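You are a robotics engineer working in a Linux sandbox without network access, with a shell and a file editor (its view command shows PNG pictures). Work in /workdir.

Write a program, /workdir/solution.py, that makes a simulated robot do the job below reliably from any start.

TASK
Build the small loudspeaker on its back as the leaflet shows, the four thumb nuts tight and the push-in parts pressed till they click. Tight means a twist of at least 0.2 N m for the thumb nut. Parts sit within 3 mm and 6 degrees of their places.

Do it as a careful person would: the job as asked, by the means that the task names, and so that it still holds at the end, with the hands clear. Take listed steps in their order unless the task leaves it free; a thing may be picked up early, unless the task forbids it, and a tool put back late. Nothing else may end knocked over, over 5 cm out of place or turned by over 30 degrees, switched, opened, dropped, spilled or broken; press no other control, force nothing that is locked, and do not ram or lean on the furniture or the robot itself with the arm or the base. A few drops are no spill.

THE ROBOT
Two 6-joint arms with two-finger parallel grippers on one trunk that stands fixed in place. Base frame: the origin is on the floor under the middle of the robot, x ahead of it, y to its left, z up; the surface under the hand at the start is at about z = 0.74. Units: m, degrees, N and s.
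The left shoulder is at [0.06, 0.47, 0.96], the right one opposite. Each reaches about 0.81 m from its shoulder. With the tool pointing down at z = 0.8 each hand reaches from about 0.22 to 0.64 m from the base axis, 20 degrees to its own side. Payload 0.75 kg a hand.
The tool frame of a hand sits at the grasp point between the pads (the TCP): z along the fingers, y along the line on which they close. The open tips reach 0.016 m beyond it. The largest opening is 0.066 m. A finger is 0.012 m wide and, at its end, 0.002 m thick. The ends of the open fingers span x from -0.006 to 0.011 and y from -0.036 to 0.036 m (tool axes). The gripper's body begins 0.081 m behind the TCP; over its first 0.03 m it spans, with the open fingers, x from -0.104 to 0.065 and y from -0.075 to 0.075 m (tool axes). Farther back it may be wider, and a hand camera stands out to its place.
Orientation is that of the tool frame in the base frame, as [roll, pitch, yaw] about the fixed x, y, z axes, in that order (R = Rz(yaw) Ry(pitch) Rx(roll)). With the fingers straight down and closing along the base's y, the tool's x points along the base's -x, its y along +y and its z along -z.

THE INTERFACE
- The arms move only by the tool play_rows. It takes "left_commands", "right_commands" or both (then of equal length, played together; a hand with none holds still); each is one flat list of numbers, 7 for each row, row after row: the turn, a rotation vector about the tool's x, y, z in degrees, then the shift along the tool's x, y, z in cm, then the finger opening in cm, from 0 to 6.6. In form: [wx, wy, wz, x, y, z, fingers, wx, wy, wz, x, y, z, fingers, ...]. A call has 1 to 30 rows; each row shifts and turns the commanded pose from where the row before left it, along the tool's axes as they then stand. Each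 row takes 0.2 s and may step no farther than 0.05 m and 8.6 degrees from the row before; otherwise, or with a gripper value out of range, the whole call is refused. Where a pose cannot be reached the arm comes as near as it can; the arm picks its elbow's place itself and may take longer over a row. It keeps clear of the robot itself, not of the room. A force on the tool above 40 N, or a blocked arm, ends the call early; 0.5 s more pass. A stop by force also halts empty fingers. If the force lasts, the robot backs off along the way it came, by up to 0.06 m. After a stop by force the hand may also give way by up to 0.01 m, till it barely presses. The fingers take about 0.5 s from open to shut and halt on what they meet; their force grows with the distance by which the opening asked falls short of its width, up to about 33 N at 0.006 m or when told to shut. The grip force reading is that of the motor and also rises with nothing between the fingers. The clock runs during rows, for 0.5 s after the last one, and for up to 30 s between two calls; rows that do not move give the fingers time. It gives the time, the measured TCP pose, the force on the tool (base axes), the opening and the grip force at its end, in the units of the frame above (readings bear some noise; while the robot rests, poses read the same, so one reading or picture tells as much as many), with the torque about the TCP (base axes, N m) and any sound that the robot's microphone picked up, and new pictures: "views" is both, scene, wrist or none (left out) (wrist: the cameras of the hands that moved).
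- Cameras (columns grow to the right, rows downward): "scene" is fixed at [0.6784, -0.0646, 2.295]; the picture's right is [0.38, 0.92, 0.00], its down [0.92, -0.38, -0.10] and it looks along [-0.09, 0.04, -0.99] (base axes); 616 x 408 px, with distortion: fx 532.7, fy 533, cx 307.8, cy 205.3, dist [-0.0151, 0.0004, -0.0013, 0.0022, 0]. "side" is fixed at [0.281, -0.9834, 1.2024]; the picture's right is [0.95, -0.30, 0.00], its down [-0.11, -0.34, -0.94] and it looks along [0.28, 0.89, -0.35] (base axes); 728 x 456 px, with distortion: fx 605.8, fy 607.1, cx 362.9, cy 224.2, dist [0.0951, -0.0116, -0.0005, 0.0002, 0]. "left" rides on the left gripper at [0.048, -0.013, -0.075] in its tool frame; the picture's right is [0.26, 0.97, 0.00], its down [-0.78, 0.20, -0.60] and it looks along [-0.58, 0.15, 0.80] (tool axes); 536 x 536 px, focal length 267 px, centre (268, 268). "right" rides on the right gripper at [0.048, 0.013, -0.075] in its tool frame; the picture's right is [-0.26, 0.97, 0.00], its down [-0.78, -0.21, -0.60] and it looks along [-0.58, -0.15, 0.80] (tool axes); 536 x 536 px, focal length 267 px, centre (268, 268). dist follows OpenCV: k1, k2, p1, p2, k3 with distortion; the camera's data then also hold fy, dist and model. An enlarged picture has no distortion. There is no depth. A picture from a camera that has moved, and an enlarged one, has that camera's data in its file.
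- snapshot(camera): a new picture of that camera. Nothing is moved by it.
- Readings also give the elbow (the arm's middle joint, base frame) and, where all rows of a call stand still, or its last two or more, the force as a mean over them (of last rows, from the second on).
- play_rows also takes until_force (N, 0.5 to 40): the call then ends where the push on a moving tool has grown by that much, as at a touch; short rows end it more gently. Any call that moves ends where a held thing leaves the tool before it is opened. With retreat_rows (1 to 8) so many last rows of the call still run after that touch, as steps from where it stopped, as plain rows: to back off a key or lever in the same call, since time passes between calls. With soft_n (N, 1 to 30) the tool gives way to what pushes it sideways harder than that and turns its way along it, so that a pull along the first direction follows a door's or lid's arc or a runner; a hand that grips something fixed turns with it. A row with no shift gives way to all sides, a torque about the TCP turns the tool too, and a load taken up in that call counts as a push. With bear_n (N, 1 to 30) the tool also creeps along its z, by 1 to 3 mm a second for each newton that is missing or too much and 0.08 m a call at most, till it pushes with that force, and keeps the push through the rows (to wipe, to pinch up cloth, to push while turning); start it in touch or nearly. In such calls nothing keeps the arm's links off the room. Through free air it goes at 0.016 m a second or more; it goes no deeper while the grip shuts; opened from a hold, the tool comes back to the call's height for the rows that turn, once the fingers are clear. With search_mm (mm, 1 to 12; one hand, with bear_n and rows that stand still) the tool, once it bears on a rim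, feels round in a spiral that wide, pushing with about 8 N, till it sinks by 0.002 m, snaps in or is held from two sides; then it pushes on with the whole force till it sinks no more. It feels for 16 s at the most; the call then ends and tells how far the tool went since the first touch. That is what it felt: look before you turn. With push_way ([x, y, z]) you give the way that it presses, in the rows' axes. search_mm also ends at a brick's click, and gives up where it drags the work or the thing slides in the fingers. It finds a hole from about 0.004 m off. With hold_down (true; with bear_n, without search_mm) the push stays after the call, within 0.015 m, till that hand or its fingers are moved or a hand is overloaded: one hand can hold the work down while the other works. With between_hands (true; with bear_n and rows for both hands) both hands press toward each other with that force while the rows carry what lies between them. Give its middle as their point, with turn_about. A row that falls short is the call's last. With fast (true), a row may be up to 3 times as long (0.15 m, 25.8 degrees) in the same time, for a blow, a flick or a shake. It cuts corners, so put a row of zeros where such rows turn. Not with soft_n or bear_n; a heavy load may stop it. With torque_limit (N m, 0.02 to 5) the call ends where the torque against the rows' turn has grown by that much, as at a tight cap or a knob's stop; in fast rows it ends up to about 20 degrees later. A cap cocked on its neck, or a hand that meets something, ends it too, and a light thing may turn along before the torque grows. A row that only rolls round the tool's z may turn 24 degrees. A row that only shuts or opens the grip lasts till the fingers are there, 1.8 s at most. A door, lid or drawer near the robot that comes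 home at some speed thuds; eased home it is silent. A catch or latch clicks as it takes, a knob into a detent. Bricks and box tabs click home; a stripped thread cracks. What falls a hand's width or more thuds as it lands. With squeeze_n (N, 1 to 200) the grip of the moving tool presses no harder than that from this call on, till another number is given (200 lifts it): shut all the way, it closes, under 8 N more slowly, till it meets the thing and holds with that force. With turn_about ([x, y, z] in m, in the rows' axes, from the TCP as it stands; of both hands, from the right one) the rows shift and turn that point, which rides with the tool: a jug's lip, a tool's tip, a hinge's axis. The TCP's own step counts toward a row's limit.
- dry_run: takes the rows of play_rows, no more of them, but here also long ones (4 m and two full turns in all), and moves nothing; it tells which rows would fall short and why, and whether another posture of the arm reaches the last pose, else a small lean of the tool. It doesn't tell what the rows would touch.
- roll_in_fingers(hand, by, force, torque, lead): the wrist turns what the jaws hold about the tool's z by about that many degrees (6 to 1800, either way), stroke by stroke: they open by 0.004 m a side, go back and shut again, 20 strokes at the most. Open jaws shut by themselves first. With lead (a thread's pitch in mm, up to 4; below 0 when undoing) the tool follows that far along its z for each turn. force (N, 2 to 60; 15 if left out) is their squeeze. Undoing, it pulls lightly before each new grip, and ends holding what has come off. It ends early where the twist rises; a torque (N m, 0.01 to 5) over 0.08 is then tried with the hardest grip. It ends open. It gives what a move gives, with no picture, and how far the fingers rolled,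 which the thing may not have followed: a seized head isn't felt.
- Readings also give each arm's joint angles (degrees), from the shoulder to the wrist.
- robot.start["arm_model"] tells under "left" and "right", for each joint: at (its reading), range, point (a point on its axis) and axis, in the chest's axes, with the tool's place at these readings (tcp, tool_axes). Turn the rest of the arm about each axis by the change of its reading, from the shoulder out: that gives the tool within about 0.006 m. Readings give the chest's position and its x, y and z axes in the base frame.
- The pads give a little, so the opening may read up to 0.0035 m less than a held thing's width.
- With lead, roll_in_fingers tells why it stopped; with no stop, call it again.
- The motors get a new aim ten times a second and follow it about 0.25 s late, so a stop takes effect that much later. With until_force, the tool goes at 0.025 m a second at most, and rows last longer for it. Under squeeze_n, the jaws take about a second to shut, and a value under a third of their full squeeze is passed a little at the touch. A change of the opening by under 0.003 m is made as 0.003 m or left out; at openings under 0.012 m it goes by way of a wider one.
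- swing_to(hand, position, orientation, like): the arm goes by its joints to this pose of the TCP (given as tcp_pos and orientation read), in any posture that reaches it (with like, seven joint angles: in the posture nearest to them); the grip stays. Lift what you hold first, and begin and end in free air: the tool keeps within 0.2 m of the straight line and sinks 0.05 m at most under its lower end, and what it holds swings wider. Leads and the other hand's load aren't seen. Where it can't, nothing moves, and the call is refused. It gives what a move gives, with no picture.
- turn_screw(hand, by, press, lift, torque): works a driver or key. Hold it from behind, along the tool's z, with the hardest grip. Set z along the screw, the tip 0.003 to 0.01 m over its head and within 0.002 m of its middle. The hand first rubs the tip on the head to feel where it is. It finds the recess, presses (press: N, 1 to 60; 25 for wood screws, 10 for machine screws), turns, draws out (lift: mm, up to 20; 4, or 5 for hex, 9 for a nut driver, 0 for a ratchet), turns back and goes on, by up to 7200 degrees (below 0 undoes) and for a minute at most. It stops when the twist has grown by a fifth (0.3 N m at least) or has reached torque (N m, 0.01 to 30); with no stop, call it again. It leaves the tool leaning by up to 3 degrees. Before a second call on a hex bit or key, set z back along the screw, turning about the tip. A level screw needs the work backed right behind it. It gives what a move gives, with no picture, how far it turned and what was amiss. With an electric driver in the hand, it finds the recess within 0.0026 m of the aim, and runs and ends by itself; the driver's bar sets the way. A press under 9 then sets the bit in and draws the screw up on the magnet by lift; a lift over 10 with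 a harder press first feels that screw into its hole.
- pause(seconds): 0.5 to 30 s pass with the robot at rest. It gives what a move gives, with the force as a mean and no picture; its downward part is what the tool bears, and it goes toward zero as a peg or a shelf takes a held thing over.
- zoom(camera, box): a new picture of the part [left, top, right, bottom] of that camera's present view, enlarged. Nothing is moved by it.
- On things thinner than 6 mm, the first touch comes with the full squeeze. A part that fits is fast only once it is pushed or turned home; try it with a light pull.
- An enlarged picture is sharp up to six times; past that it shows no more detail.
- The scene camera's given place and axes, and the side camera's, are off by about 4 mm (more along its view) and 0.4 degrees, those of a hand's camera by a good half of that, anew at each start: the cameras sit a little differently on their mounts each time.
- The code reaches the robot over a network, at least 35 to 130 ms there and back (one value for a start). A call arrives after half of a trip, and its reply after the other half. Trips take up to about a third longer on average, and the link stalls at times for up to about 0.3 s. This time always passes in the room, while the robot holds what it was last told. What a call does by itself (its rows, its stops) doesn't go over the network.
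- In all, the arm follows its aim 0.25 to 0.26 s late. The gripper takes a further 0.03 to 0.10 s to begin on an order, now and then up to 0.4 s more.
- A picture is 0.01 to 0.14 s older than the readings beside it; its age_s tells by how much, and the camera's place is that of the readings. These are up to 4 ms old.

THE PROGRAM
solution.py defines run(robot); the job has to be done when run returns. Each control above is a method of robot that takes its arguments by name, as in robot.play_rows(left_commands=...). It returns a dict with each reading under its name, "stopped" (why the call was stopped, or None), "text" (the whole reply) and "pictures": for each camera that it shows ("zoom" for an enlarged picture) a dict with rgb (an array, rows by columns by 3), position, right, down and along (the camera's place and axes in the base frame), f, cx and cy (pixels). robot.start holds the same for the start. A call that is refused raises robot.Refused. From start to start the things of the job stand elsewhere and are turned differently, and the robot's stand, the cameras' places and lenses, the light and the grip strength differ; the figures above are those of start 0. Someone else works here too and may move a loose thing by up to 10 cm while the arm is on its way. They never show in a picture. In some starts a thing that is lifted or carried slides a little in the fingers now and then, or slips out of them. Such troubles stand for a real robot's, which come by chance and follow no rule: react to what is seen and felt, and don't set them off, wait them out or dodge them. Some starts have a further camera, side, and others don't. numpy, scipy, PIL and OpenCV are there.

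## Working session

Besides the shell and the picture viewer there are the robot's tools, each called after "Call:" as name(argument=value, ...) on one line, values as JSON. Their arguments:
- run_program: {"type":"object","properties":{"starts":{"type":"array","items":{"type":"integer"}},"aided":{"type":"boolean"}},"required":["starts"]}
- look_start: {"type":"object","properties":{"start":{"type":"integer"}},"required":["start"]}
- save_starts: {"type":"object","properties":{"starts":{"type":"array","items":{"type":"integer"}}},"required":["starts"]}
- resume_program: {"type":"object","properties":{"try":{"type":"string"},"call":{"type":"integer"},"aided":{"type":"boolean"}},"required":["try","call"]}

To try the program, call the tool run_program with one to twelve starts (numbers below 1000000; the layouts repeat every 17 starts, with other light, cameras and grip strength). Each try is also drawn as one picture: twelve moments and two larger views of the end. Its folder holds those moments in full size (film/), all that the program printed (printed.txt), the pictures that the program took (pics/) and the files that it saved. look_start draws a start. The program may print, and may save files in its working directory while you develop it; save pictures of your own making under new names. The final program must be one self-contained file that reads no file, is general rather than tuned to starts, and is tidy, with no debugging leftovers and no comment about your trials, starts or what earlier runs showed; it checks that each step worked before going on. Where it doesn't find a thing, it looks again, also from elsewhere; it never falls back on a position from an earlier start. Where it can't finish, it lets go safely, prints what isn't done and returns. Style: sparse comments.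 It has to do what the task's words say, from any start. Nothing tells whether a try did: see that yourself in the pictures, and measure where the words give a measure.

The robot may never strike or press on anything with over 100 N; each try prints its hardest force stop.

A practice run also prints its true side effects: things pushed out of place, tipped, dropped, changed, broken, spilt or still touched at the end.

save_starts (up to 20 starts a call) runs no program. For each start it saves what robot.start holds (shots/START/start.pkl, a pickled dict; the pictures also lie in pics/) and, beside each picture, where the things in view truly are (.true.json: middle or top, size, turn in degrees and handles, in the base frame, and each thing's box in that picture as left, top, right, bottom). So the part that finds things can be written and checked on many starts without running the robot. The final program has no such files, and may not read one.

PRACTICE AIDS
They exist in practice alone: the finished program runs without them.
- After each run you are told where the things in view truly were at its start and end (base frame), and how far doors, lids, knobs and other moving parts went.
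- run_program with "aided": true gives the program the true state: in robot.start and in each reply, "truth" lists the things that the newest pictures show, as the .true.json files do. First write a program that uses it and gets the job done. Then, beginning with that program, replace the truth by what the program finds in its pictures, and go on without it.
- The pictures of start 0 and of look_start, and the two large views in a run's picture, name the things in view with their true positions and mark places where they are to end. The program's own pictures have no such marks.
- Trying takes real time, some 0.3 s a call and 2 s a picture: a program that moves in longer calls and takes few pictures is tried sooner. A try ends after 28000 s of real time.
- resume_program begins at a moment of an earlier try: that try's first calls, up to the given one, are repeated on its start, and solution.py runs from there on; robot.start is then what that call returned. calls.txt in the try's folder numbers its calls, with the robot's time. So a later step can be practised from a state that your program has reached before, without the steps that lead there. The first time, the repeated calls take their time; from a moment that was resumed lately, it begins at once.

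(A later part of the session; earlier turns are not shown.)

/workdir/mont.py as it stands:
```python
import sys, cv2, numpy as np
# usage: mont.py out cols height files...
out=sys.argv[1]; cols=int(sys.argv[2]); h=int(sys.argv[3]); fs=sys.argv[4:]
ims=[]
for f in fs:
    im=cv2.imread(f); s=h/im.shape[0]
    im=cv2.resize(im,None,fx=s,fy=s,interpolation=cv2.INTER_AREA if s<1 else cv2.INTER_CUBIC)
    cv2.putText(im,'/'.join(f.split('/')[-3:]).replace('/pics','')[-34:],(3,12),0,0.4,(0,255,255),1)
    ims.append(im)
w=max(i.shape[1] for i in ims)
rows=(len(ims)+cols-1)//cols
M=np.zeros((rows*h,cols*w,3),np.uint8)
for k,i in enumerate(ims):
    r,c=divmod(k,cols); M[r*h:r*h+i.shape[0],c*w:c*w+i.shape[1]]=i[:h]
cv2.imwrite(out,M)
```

View /tmp/m.png

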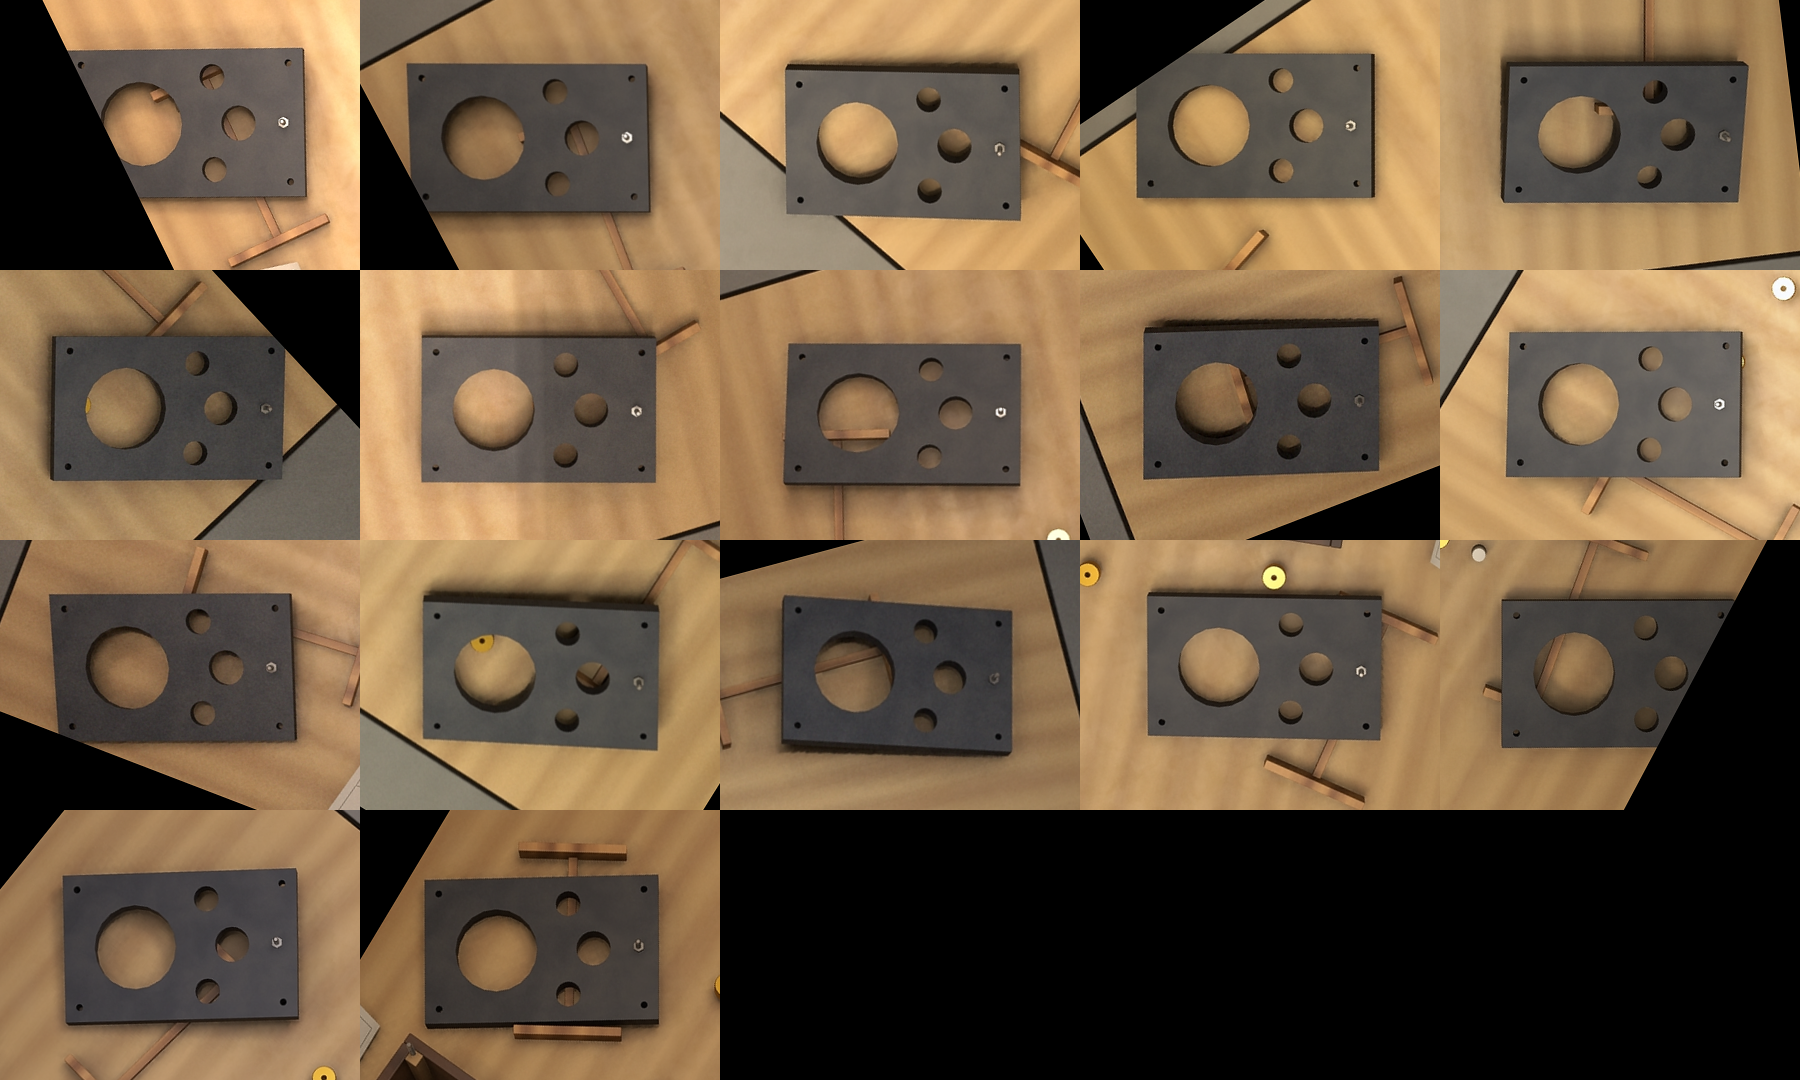

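```bash
cd /workdir && for r in 010_start14 011_start14 010_start9 011_start9 012_start9; do echo $r; grep -h "descend miss\|GRIP\|INSTALL\|RELAY\|SUNK\|BORE\|ALIGN baf\|TRUTH baf" runs/$r/log.txt | sed -n '/RELAY baffle\|INSTALL baffle/,$p' | cut -c1-130| head -24; done; sed -n '88,122p' runs/018_start9/log.txt | cut -c1-260; ls /tmp/*.png | head -30
```

```text
010_start14
011_start14
010_start9
011_start9
156 RELAY baffle right tilt -20.0 pen 0.0 [ 0.695 -0.46   0.753] [ 0.53 -0.38  0.74] [0. 0. 1.]
161 descend miss [-3.4 -0.5 -7.9] [-0.2 1.0 0.1] lead [-0.1 -0.5  0.1 -0.2 -0.5 -0. ]
163 descend miss [0.0 0.4 0.2] [-0.1 -0.1 -0.0] lead [-0.2 -0.5  0.1 -0.  -0.5 -0.2]
164 GRIP baffle gap 43.3 width 44.2
171 descend miss [-0.1 -2.7 -0.3] [-0.2 -0.3 -0.1] lead [ 0.1 -0.2 -0.3  0.1 -0.   0. ]
176 TRUTH baffle [0.53, -0.382, 0.754] -151.0 1 [0.74, 0.768]
176 INSTALL baffle right [ 0.532 -0.384  0.74 ]
180 descend miss [1.4 2.7 1.4] [0.1 -0.1 -0.2] lead [-0.2 -0.3  0.1  0.  -0.2 -0.4]
182 descend miss [0.3 -0.4 0.7] [-0.1 0.0 0.3] lead [-0.2 -0.3  0.2  0.2 -0.4 -0.3]
183 GRIP baffle gap 43.1 width 44.2
189 ALIGN baffle 0 [-1.9 -4.0 48.2] [-1.9 0.8 -0.1]
189 TRUTH baffle [0.299, 0.022, 0.894] 93.0 2 [0.877, 0.91]
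190 descend miss [-0.9 -0.4 -2.2] [-0.1 0.3 -0.1] lead [-0.2 -0.4 -0.  -0.1 -0.3 -0.3]
191 ALIGN baffle 1 [-1.0 1.5 -2.5] [-0.5 0.3 -0.1]
191 TRUTH baffle [0.299, 0.027, 0.843] 93.0 0 [0.831, 0.855]
192 descend miss [0.2 -0.8 -4.0] [-0.4 0.3 -0.0] lead [-0.1 -0.9  0.1 -0.1 -0.4 -0.3]
193 ALIGN baffle 2 [0.3 0.5 -4.5] [-0.6 -0.1 -0.1]
193 TRUTH baffle [0.301, 0.026, 0.841] 93.0 0 [0.829, 0.853]
194 descend miss [0.2 -0.6 -4.3] [-0.2 0.0 0.3] lead [-0.1 -1.2 -0.1 -0.1 -0.2  0. ]
195 ALIGN baffle 3 [0.5 0.9 -4.5] [-0.2 -0.0 0.3]
195 TRUTH baffle [0.301, 0.026, 0.841] 93.0 0 [0.829, 0.853]
196 descend miss [-0.1 -0.7 0.5] [-0.2 0.2 0.1] lead [ 0.  -1.2  0.1 -0.2 -0.5  0.2]
197 ALIGN baffle 4 [-0.4 1.1 -0.2] [-0.4 0.2 0.0]
197 TRUTH baffle [0.3, 0.026, 0.845] 93.0 0 [0.833, 0.858]
012_start9
315 fit 13 woofer q 0.9 n 491 [0.8 -0.0 0.2] [0.0 -0.1 0.0]
316 call l 441.8 [602.9  46.7 801.6] 42.0 [4.0, -2.7, 4.7] -0.01 2.0 left joints allow a turn about the tool's z of: [170.0, -170.0]
316 descend miss [-0.9 0.3 0.0] [-0.1 0.0 -0.0] lead [-0.1 -0.3 -0.1  0.  -0.3 -0.2]
317 call l 442.8 [602.7  46.4 800.3] 21.3 [-9.5, 7.0, 5.2] -0.03 2.1 left joints allow a turn about the tool's z of: [170.0, -170.0]
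317 GRIP woofer gap 21.3 width 21.6
318 call l 443.8 [595.4  51.8 800.9] 21.3 [0.8, -0.4, -8.6] -0.01 2.0 left joints allow a turn about the tool's z of: [170.0, -170.0]
319 call l 444.8 [591.9  54.8 805.5] 21.3 [6.1, -5.3, -15.6] 0.01 1.8 left joints allow a turn about the tool's z of: [170.0, -170.0]
320 call l 445.6 [591.2  55.1 815.5] 21.3 [14.7, -13.1, -18.4] 0.03 1.6 left joints allow a turn about the tool's z of: [170.0, -170.0]
321 fit 14 woofer q 0.73 n 512 [2.3 -1.6 -0.4] [-2.0 -2.7 -0.0]
321 fit 15 woofer q 0.73 n 512 [2.3 -1.6 -0.4] [-2.0 -2.8 -0.0]
321 hold woofer [29.1  0.2 53.1] [-0.524 -0.002 -0.852]
322 call l 447.0 [596.1  51.4 857.3] 21.3 [17.9, -14.2, -16.8] 0.04 1.4 left joints allow a turn about the tool's z of: [170.0, -170.0]
323 call l 447.8 [596.6  51.1 861.7] 21.3 [16.5, -12.5, -17.0] 0.03 1.4 left joints allow a turn about the tool's z of: [170.0, -170.0]
324 call l 448.8 [594.1  52.5 855.2] 21.3 [-20.6, 15.1, -5.6] 0.03 2.4 stops so far: 1, the hardest at 40 N stopped (left hand): the force on the tool passed its limit at 40 N (the readings are from after the stop); the commanded pose is now the measured one
324 Traceback (most recent call last):
  File "solution.py", line 1299, in run
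    try: job.install(kind, np.array(seat) * MM)
         ~~~~~~~~~~~^^^^^^^^^^^^^^^^^^^^^^^^^^^
  File "solution.py", line 1197, in install
    self.relay(part, fitters)
    ~~~~~~~~~~^^^^^^^^^^^^^^^
  File "solution.py", line 1121, in relay
    self.put_down(grasp, rest)
    ~~~~~~~~~~~~~^^^^^^^^^^^^^
  File "solution.py", line 1107, in put_down
    self.travel(arm, T)
    ~~~~~~~~~~~^^^^^^^^
  File "solution.py", line 1005, in travel
    arm.swing(end)
    ~~~~~~~~~^^^^^
  File "solution.py", line 626, in swing
    raise Trouble(f"the {self.side} arm was stopped")
sol.Trouble: the left arm was stopped

324 CHECKPOINT knob
/tmp/a.png
/tmp/b.png
/tmp/m.png
/tmp/m2.pnggrep: runs/010_start14/log.txt: No such file or directory
grep: runs/010_start9/log.txt: No such file or directory
```

```bash
cd /workdir && python3 - <<'EOF'
exec(open('/workdir/t_survey.py').read().split("def one")[0])
import glob
fs=sorted(glob.glob('runs/00[23]_start0/pics/*.png')); print(len(fs),fs[:40])
EOF
```

```text
27 ['runs/002_start0/pics/000_left.png', 'runs/002_start0/pics/000_right.png', 'runs/002_start0/pics/000_scene.png', 'runs/002_start0/pics/000_side.png', 'runs/002_start0/pics/001_zoom.png', 'runs/002_start0/pics/002_zoom.png', 'runs/002_start0/pics/003_zoom.png', 'runs/002_start0/pics/004_zoom.png', 'runs/002_start0/pics/005_zoom.png', 'runs/002_start0/pics/006_zoom.png', 'runs/003_start0/pics/000_left.png', 'runs/003_start0/pics/000_right.png', 'runs/003_start0/pics/000_scene.png', 'runs/003_start0/pics/000_side.png', 'runs/003_start0/pics/007_left.png', 'runs/003_start0/pics/008_zoom.png', 'runs/003_start0/pics/009_zoom.png', 'runs/003_start0/pics/010_zoom.png', 'runs/003_start0/pics/011_zoom.png', 'runs/003_start0/pics/012_zoom.png', 'runs/003_start0/pics/013_zoom.png', 'runs/003_start0/pics/014_zoom.png',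 'runs/003_start0/pics/015_zoom.png', 'runs/003_start0/pics/016_zoom.png', 'runs/003_start0/pics/017_zoom.png', 'runs/003_start0/pics/018_zoom.png', 'runs/003_start0/pics/019_zoom.png']
```

```bash
cd /workdir && python3 mont.py /tmp/m.png 3 420 runs/002_start0/pics/00[1-6]_zoom.png
```

```text
(no output)
```

View /tmp/m.png

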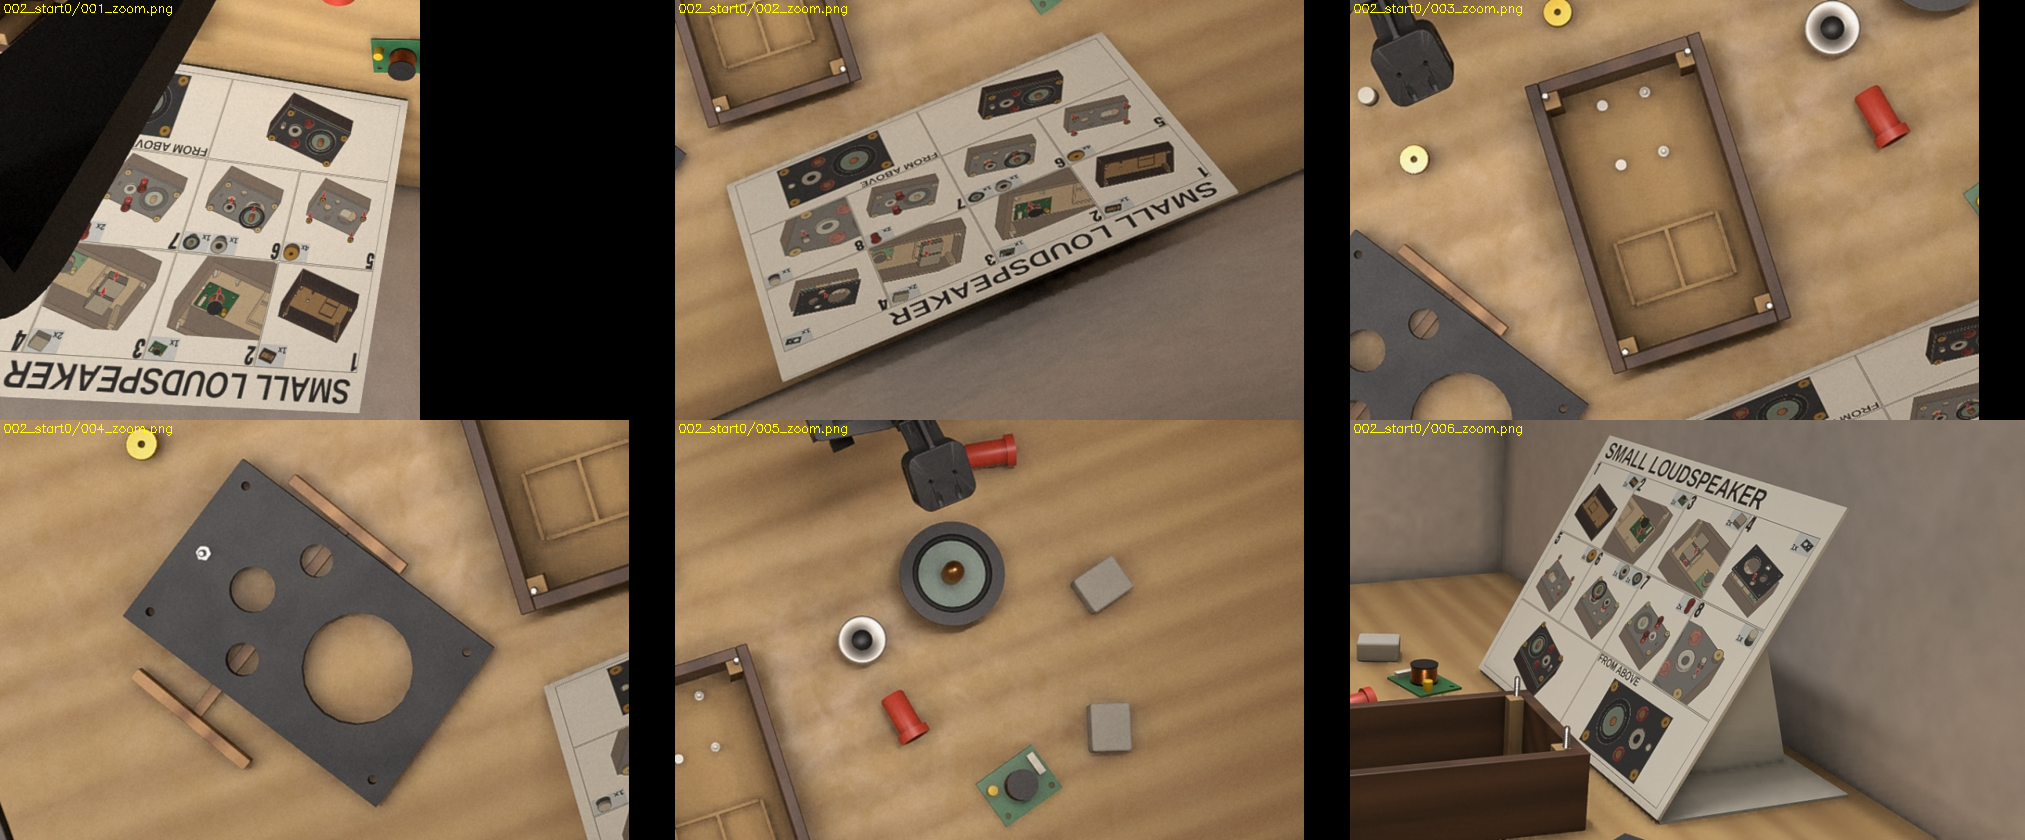

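```bash
cd /workdir && sed 's/\(left\|right\) joints allow a turn[^]]*]//' runs/017_start9/log.txt | grep -v "fit \|offsets" | tail -32 | cut -c1-330; echo; sed 's/\(left\|right\) joints allow a turn[^]]*]//' runs/018_start9/log.txt | sed -n '1,14p;64,80p' | cut -c1-420
```

```text
256 ROLL -53.3 0.06 32.7 None 
257 call right 374.8 [371.4 -77.4 843.3] 25.7 [1.6, 1.0, 2.5] 
257 ROLL -37.5 0.03 32.9 None 
258 call right 375.6 [371.3 -77.4 843.3] 25.7 [-1.8, -3.2, 0.4] 
258 ROLL -22.8 0.06 32.8 None 
259 call right 376.4 [371.1 -77.3 843.2] 25.7 [2.8, 2.7, 3.0] 
259 ROLL -7.8 0.04 33.0 None 
260 call right 377.2 [370.9 -77.1 843.2] 25.7 [1.7, 0.0, 0.9] 
260 ROLL 7.1 0.04 33.0 None 
261 call right 378.0 [370.8 -77.  843.2] 25.7 [0.8, -0.2, -0.5] 
261 ROLL 22.0 0.06 33.1 None 
262 call right 378.9 [370.8 -76.8 843.2] 25.7 [4.3, 4.9, 2.5] 
262 ROLL 37.4 0.0 33.1 None 
263 call right 379.6 [370.7 -76.7 843.1] 25.7 [4.6, 6.6, 3.4] 
263 ROLL 52.3 0.02 33.2 None 
264 call right 380.4 [370.7 -76.6 843.1] 25.7 [2.0, 2.0, -0.2] 
264 ROLL 67.0 0.08 33.1 None 
265 call right 381.2 [370.8 -76.3 843.3] 25.7 [0.0, -1.5, 0.4] 
265 ROLL 82.3 0.03 33.0 None 
266 call right 382.0 [370.9 -76.2 843.2] 25.7 [-0.8, 0.2, -0.7] 
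266 ROLL 96.9 0.08 32.4 None 
267 call right 382.8 [370.8 -76.2 843.2] 25.7 [-6.7, -8.8, 0.6] 
267 ROLL 111.9 0.12 33.2 None 
268 call right 383.6 [370.8 -76.2 843.2] 25.7 [2.2, 3.3, 1.2] 
268 ROLL 126.8 0.11 32.6 None 
269 call right 384.3 [370.7 -76.1 843.2] 25.1 [-1.9, -0.2, -0.1] 
269 ROLL 142.0 0.02 32.2 None 
270 TRUTH nut [0.555, -0.074, 0.747] 54.0 0 [0.74, 0.754]
270 TRUTH nut [0.371, -0.084, 0.831] -167.0 0 [0.824, 0.838]
270 TRUTH nut [0.357, -0.319, 0.747] 135.0 0 [0.74, 0.754]
270 TRUTH nut [0.382, -0.488, 0.747] 175.0 0 [0.74, 0.754]
270 TRUTH cabinet [0.301, 0.027, 0.785] 93.0 0 [0.74, 0.831]

271 call r 387.8 [370.9 -76.3 843. ] 25.7 [3.5, 3.8, 0.4] -0.08 -49.2 
272 call r 388.8 [371.  -76.4 843.1] 25.7 [-5.9, -8.5, 0.4] 0.24 -42.6 
273 call r 389.6 [371.  -76.5 843.1] 25.3 [-4.9, -7.0, 0.6] 0.12 -34.2 
274 call r 390.4 [371.1 -76.7 843.1] 24.2 [0.8, 1.1, 0.0] 0.11 -25.7 
275 call r 391.1 [371.2 -76.7 843.1] 24.0 [-1.8, -4.6, -0.2] 0.34 -18.9 
276 call r 391.9 [370.5 -77.2 843.2] 24.0 [-8.1, -11.6, -0.2] 0.44 -11.0 
277 call r 392.7 [370.4 -77.3 843.2] 24.2 [0.5, 0.2, 0.6] 0.52 -3.5 
278 TRUTH nut [0.555, -0.074, 0.747] 54.0 0 [0.74, 0.754]
278 TRUTH nut [0.371, -0.084, 0.831] 172.0 0 [0.824, 0.838]
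278 TRUTH nut [0.357, -0.319, 0.747] 135.0 0 [0.74, 0.754]
278 TRUTH nut [0.382, -0.488, 0.747] 175.0 0 [0.74, 0.754]
278 TRUTH cabinet [0.301, 0.026, 0.785] 93.0 0 [0.74, 0.831]
279 call r 393.8 [370.3 -75.9 843.2] 40.0 [2.3, 2.8, 0.7] -0.03 -1.5 
280 call r 394.7 [366.3 -81.  849.9] 40.0 [-1.1, -2.5, -5.0] -0.01 -1.5
302 fit 11 tweeter q 0.77 n 177 [-0.0 -0.3 -0.0] [-0.6 0.5 0.0]
302 hold tweeter [-3.4 -0.7 41.9] [ 0.059  0.066 -0.996]
302 fit 12 baffle q 0.85 n 358 [0.1 0.0 0.4] [-0.0 0.0 0.1]
302 offsets left [-0.2  0.   0.   0.6 -0.1 -1.9] [-2.5 0.4 3.9]
302 ALIGN tweeter 3 [0.5 -0.2 -0.9] [-0.2 -0.1 0.2]
302 TRUTH tweeter [0.298, 0.088, 0.847] 169.0 5 [0.828, 0.866]
303 call l 422.4 [295.6  85.9 863.9] 48.4 [0.1, 1.6, 3.4] -0.01 -25.8 
304 call l 429.1 [295.6  84.8 853.6] 48.4 [1.1, -1.5, 3.4] -0.04 -26.6  the left tool went since the first touch: [-0.0007, 0.0003, -0.0075] stopped in row 2 (left hand): it sank and bears again, or is held from two sides; the commanded pose is now the measured one
304 ['stopped', 'text', 'time_s', 'the left tool went since the first touch', 'stopped in row 2 (left hand)', 'truth', 'pictures']
304 PRESSED 8.679
305 TRUTH tweeter [0.297, 0.089, 0.833] 172.0 16 [0.81, 0.855]
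306 call l 430.0 [295.6  84.8 853.6] 48.4 [-3.3, 3.7, 6.9] 0.01 -26.6
307 call l 431.9 [295.3  84.6 853.6] 66.0 [-1.7, 2.0, -1.0] -0.03 -26.5 
308 call l 432.9 [293.1  90.1 867.5] 66.0 [-1.1, 0.5, -7.0] -0.03 -26.7 
309 call l 433.6 [293.5  89.7 874.4] 66.0 [0.1, 0.5, -7.3] -0.04 -26.7 
310 TRUTH tweeter [0.297, 0.089, 0.833] 172.0 16 [0.81, 0.855]
310 TRUTH cabinet [0.301, 0.033, 0.785] 93.0 0 [0.74, 0.831]
```

```bash
cd /workdir && grep -h -i "torque\|twist" runs/01[2-8]_start9/log.txt runs/01[2-8]_start9/printed.txt | sed 's/\(left\|right\) joints allow a turn[^]]*]//' | cut -c1-330 | head; sed 's/\(left\|right\) joints allow a turn[^]]*]//' runs/016_start9/log.txt | grep -v "fit \|offsets" | tail -42 | cut -c1-200; tail -5 runs/016_start9/calls.txt | cut -c1-400
```

```text
234 time_s: 320.1 | left_tcp_pos: [0.0598, 0.1819, 0.9854] | left_orientation: [-179.4, -0.9, 88.5] | left_ft_force: [-0.3, -1.1, 0.2] | left_mean force: [0.08, -0.51, 0.01] | left_ft_torque: [0.01, -0.01, 0.03] | left_finger_gap: 0.0656 | left_grip_force: 0.0 | left_joint angles: [89.7, -10.7, 0.0, 116.3, 0.6, 75.4, -2.0] | lef
234 ['stopped', 'text', 'time_s', 'left_tcp_pos', 'left_orientation', 'left_ft_force', 'left_mean force', 'left_ft_torque', 'left_finger_gap', 'left_grip_force', 'left_joint angles', 'left_elbow', 'right_tcp_pos', 'right_orientation', 'right_ft_force', 'right_mean force', 'right_ft_torque', 'right_finger_gap', 'right_grip_force'
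271 row 2 steps farther than a row can; nothing moved
272 call right 411.4 [369.3 -80.3 838.4] 0.0 [-6.0, -8.2, -0.8] 
272 ROLL -149.4 0.03 0.1 None
273 call right 414.5 [369.8 -80.2 838.7] 0.0 [-0.7, 0.2, 1.1] 
273 ROLL 155.3 0.0 0.0 None
274 TRUTH nut [0.555, -0.074, 0.747] 54.0 0 [0.74, 0.754]
274 TRUTH nut [0.337, -0.064, 0.831] -64.0 0 [0.824, 0.838]
274 TRUTH nut [0.357, -0.319, 0.747] 135.0 0 [0.74, 0.754]
274 TRUTH nut [0.382, -0.488, 0.747] 175.0 0 [0.74, 0.754]
275 row 2 steps farther than a row can; nothing moved
276 call right 420.7 [370.1 -79.2 838.5] 0.0 [-2.5, -2.5, 0.1] 
276 ROLL -149.0 0.02 9.3 None
277 call right 423.9 [369.6 -79.7 838. ] 0.0 [-1.4, -0.5, -0.4] 
277 ROLL 155.6 0.02 8.8 None
277 CHECKPOINT snug
278 call right 428.3 [370.2 -79.3 838.8] 0.0 [-5.1, -6.7, -0.9] 
278 ROLL -99.2 0.03 25.9 None
279 TRUTH nut [0.555, -0.074, 0.747] 54.0 0 [0.74, 0.754]
279 TRUTH nut [0.335, -0.065, 0.831] -94.0 0 [0.824, 0.838]
279 TRUTH nut [0.357, -0.319, 0.747] 135.0 0 [0.74, 0.754]
279 TRUTH nut [0.382, -0.488, 0.747] 175.0 0 [0.74, 0.754]
280 call right 429.8 [370.  -79.2 838.9] 0.0 [-1.3, -2.8, -0.1] 
280 ROLL -93.3 0.02 25.2 None
281 call right 431.1 [369.2 -78.8 838.8] 0.0 [-1.3, -1.6, 0.3] 
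281 ROLL -87.8 0.08 25.7 None
282 call right 432.5 [369.6 -79.  838.8] 0.0 [-1.5, -1.3, -0.8] 
282 ROLL -81.8 0.04 26.3 None
283 call right 433.9 [369.3 -79.7 838.2] 0.0 [-5.0, -5.6, -0.3] 
283 ROLL -75.5 0.06 25.8 None
284 call right 435.3 [369.5 -79.2 838.3] 0.0 [-1.4, -1.3, -0.1] 
284 ROLL -69.5 0.06 26.1 None
285 call right 436.7 [369.6 -79.1 838.4] 0.0 [-1.2, -1.4, 0.0] 
285 ROLL -63.8 0.09 25.9 None
286 call right 438.1 [369.7 -79.2 838.4] 0.0 [-6.0, -8.4, 0.3] 
286 ROLL -57.5 0.03 25.5 None
287 call right 439.5 [370.4 -78.8 838.5] 0.0 [2.8, 2.6, 1.4] 
287 ROLL -51.5 -0.01 25.7 None
288 TRUTH nut [0.555, -0.074, 0.747] 54.0 0 [0.74, 0.754]
288 TRUTH nut [0.335, -0.065, 0.831] -94.0 0 [0.824, 0.838]
288 TRUTH nut [0.357, -0.319, 0.747] 135.0 0 [0.74, 0.754]
288 TRUTH nut [0.382, -0.488, 0.747] 175.0 0 [0.74, 0.754]
288 TRUTH cabinet [0.274, 0.05, 0.785] 89.0 0 [0.74, 0.831]
272 435.3 s play_rows
273 436.7 s play_rows
274 438.1 s play_rows
275 439.5 s play_rows
276 439.6 s snapshot
```

```bash
cd /workdir && sed 's/\(left\|right\) joints allow a turn[^]]*]//' runs/017_start9/log.txt | grep -v "fit \|offsets\|0.747\]" | head -52 | cut -c1-200; ls runs/017_start9; sed -n '/^def finish/,$p' runs/017_start9/solution.py 2>/dev/null | head -60
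```

```text
234 call right 315.1 [371.5 -77.9 844.7] 25.5 [0.6, 0.3, 3.2] 
234 ROLL 159.2 0.08 21.9 None 
235 call right 319.0 [371.  -76.4 845. ] 33.7 [-1.6, -3.1, 0.3] 
235 ROLL -156.5 0.01 0.0 None 
235 err [ 0.268  0.406 -0.5  ]
236 call right 323.8 [371.2 -76.9 844.8] 24.6 [-1.2, -2.3, -0.3] 
236 ROLL 156.9 0.02 13.3 None 
237 call right 327.4 [370.7 -75.9 844.9] 34.5 [-2.7, -1.3, 0.8] 
237 ROLL -156.3 0.03 0.1 None 
237 err [ 0.568 -0.094 -0.4  ]
238 call right 331.8 [371.2 -77.  844.2] 24.4 [0.2, 0.0, 0.0] 
238 ROLL 157.2 0.06 16.0 None 
239 call right 335.5 [370.8 -76.  844.2] 34.3 [-4.1, -5.1, -0.3] 
239 ROLL -156.6 0.0 0.1 None 
239 err [0.468 0.006 0.3  ]
240 call right 339.9 [370.8 -76.7 844.3] 24.4 [2.3, 3.7, 2.1] 
240 ROLL 157.1 0.02 12.4 None 
241 call right 343.8 [371.1 -76.6 844.4] 34.3 [-0.2, 0.4, 0.7] 
241 ROLL -156.8 -0.02 0.0 None 
241 err [0.168 0.606 0.1  ]
242 call right 348.6 [371.5 -75.5 844.9] 24.4 [-2.2, -3.1, -1.2] 
242 ROLL 156.9 0.05 12.7 None 
243 call right 352.3 [371.5 -75.9 844.7] 34.3 [2.1, 2.5, 0.9] 
243 ROLL -156.6 0.02 0.0 None 
243 err [-0.232 -0.094 -0.2  ]
244 call right 357.1 [371.2 -76.2 844.3] 24.4 [-1.2, -1.8, 0.5] 
244 ROLL 157.2 -0.01 13.3 None 
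245 call right 360.7 [371.6 -75.6 843.8] 34.3 [-1.1, -0.3, -0.3] 
245 ROLL -156.7 0.03 0.1 None 
245 err [-0.332 -0.394  0.7  ]
246 call right 363.3 [372.3 -77.5 843.6] 24.4 [-0.9, -2.7, 0.4] 
246 ROLL -90.4 0.11 13.1 None 
247 call right 367.1 [372.  -77.1 843.7] 34.3 [-0.9, -1.5, -1.4] 
247 ROLL -156.7 -0.03 0.0 None 
247 err [-0.732  1.106  0.8  ]
248 TRUTH nut [0.372, -0.083, 0.832] 123.0 0 [0.825, 0.839]
248 CHECKPOINT near
249 call right 368.2 [371.6 -76.4 843.6] 25.7 [0.8, 1.7, -0.1] 
250 call right 368.9 [371.7 -76.5 843.6] 25.7 [-0.4, -0.9, -0.3] 
250 ROLL -142.7 0.04 33.0 None 
251 call right 369.7 [371.7 -76.7 843.6] 25.7 [1.4, 1.5, 1.2] 
251 ROLL -128.0 0.07 32.7 None 
252 call right 370.5 [371.8 -76.7 843.5] 25.7 [-1.2, -1.4, 0.3] 
252 ROLL -112.6 0.04 33.3 None 
253 call right 371.3 [371.8 -76.9 843.5] 25.7 [-5.7, -6.3, 0.3] 
253 ROLL -98.0 0.06 33.1 None 
254 call right 372.1 [371.8 -76.9 843.4] 25.7 [0.0, -1.2, 2.7] 
254 ROLL -82.9 0.0 33.6 None 
255 call right 373.0 [371.6 -77.3 843.4] 25.7 [0.5, 2.2, 1.4] 
255 ROLL -67.6 0.0 33.1 None 
256 call right 373.8 [371.5 -77.4 843.4] 25.7 [-3.9, -4.9, -1.0] 
256 ROLL -53.3 0.06 32.7 None 
calls.txt
ck_248.pkl
film
film.png
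fits.pkl
log.txt
pics
printed.txt
solution.py
```

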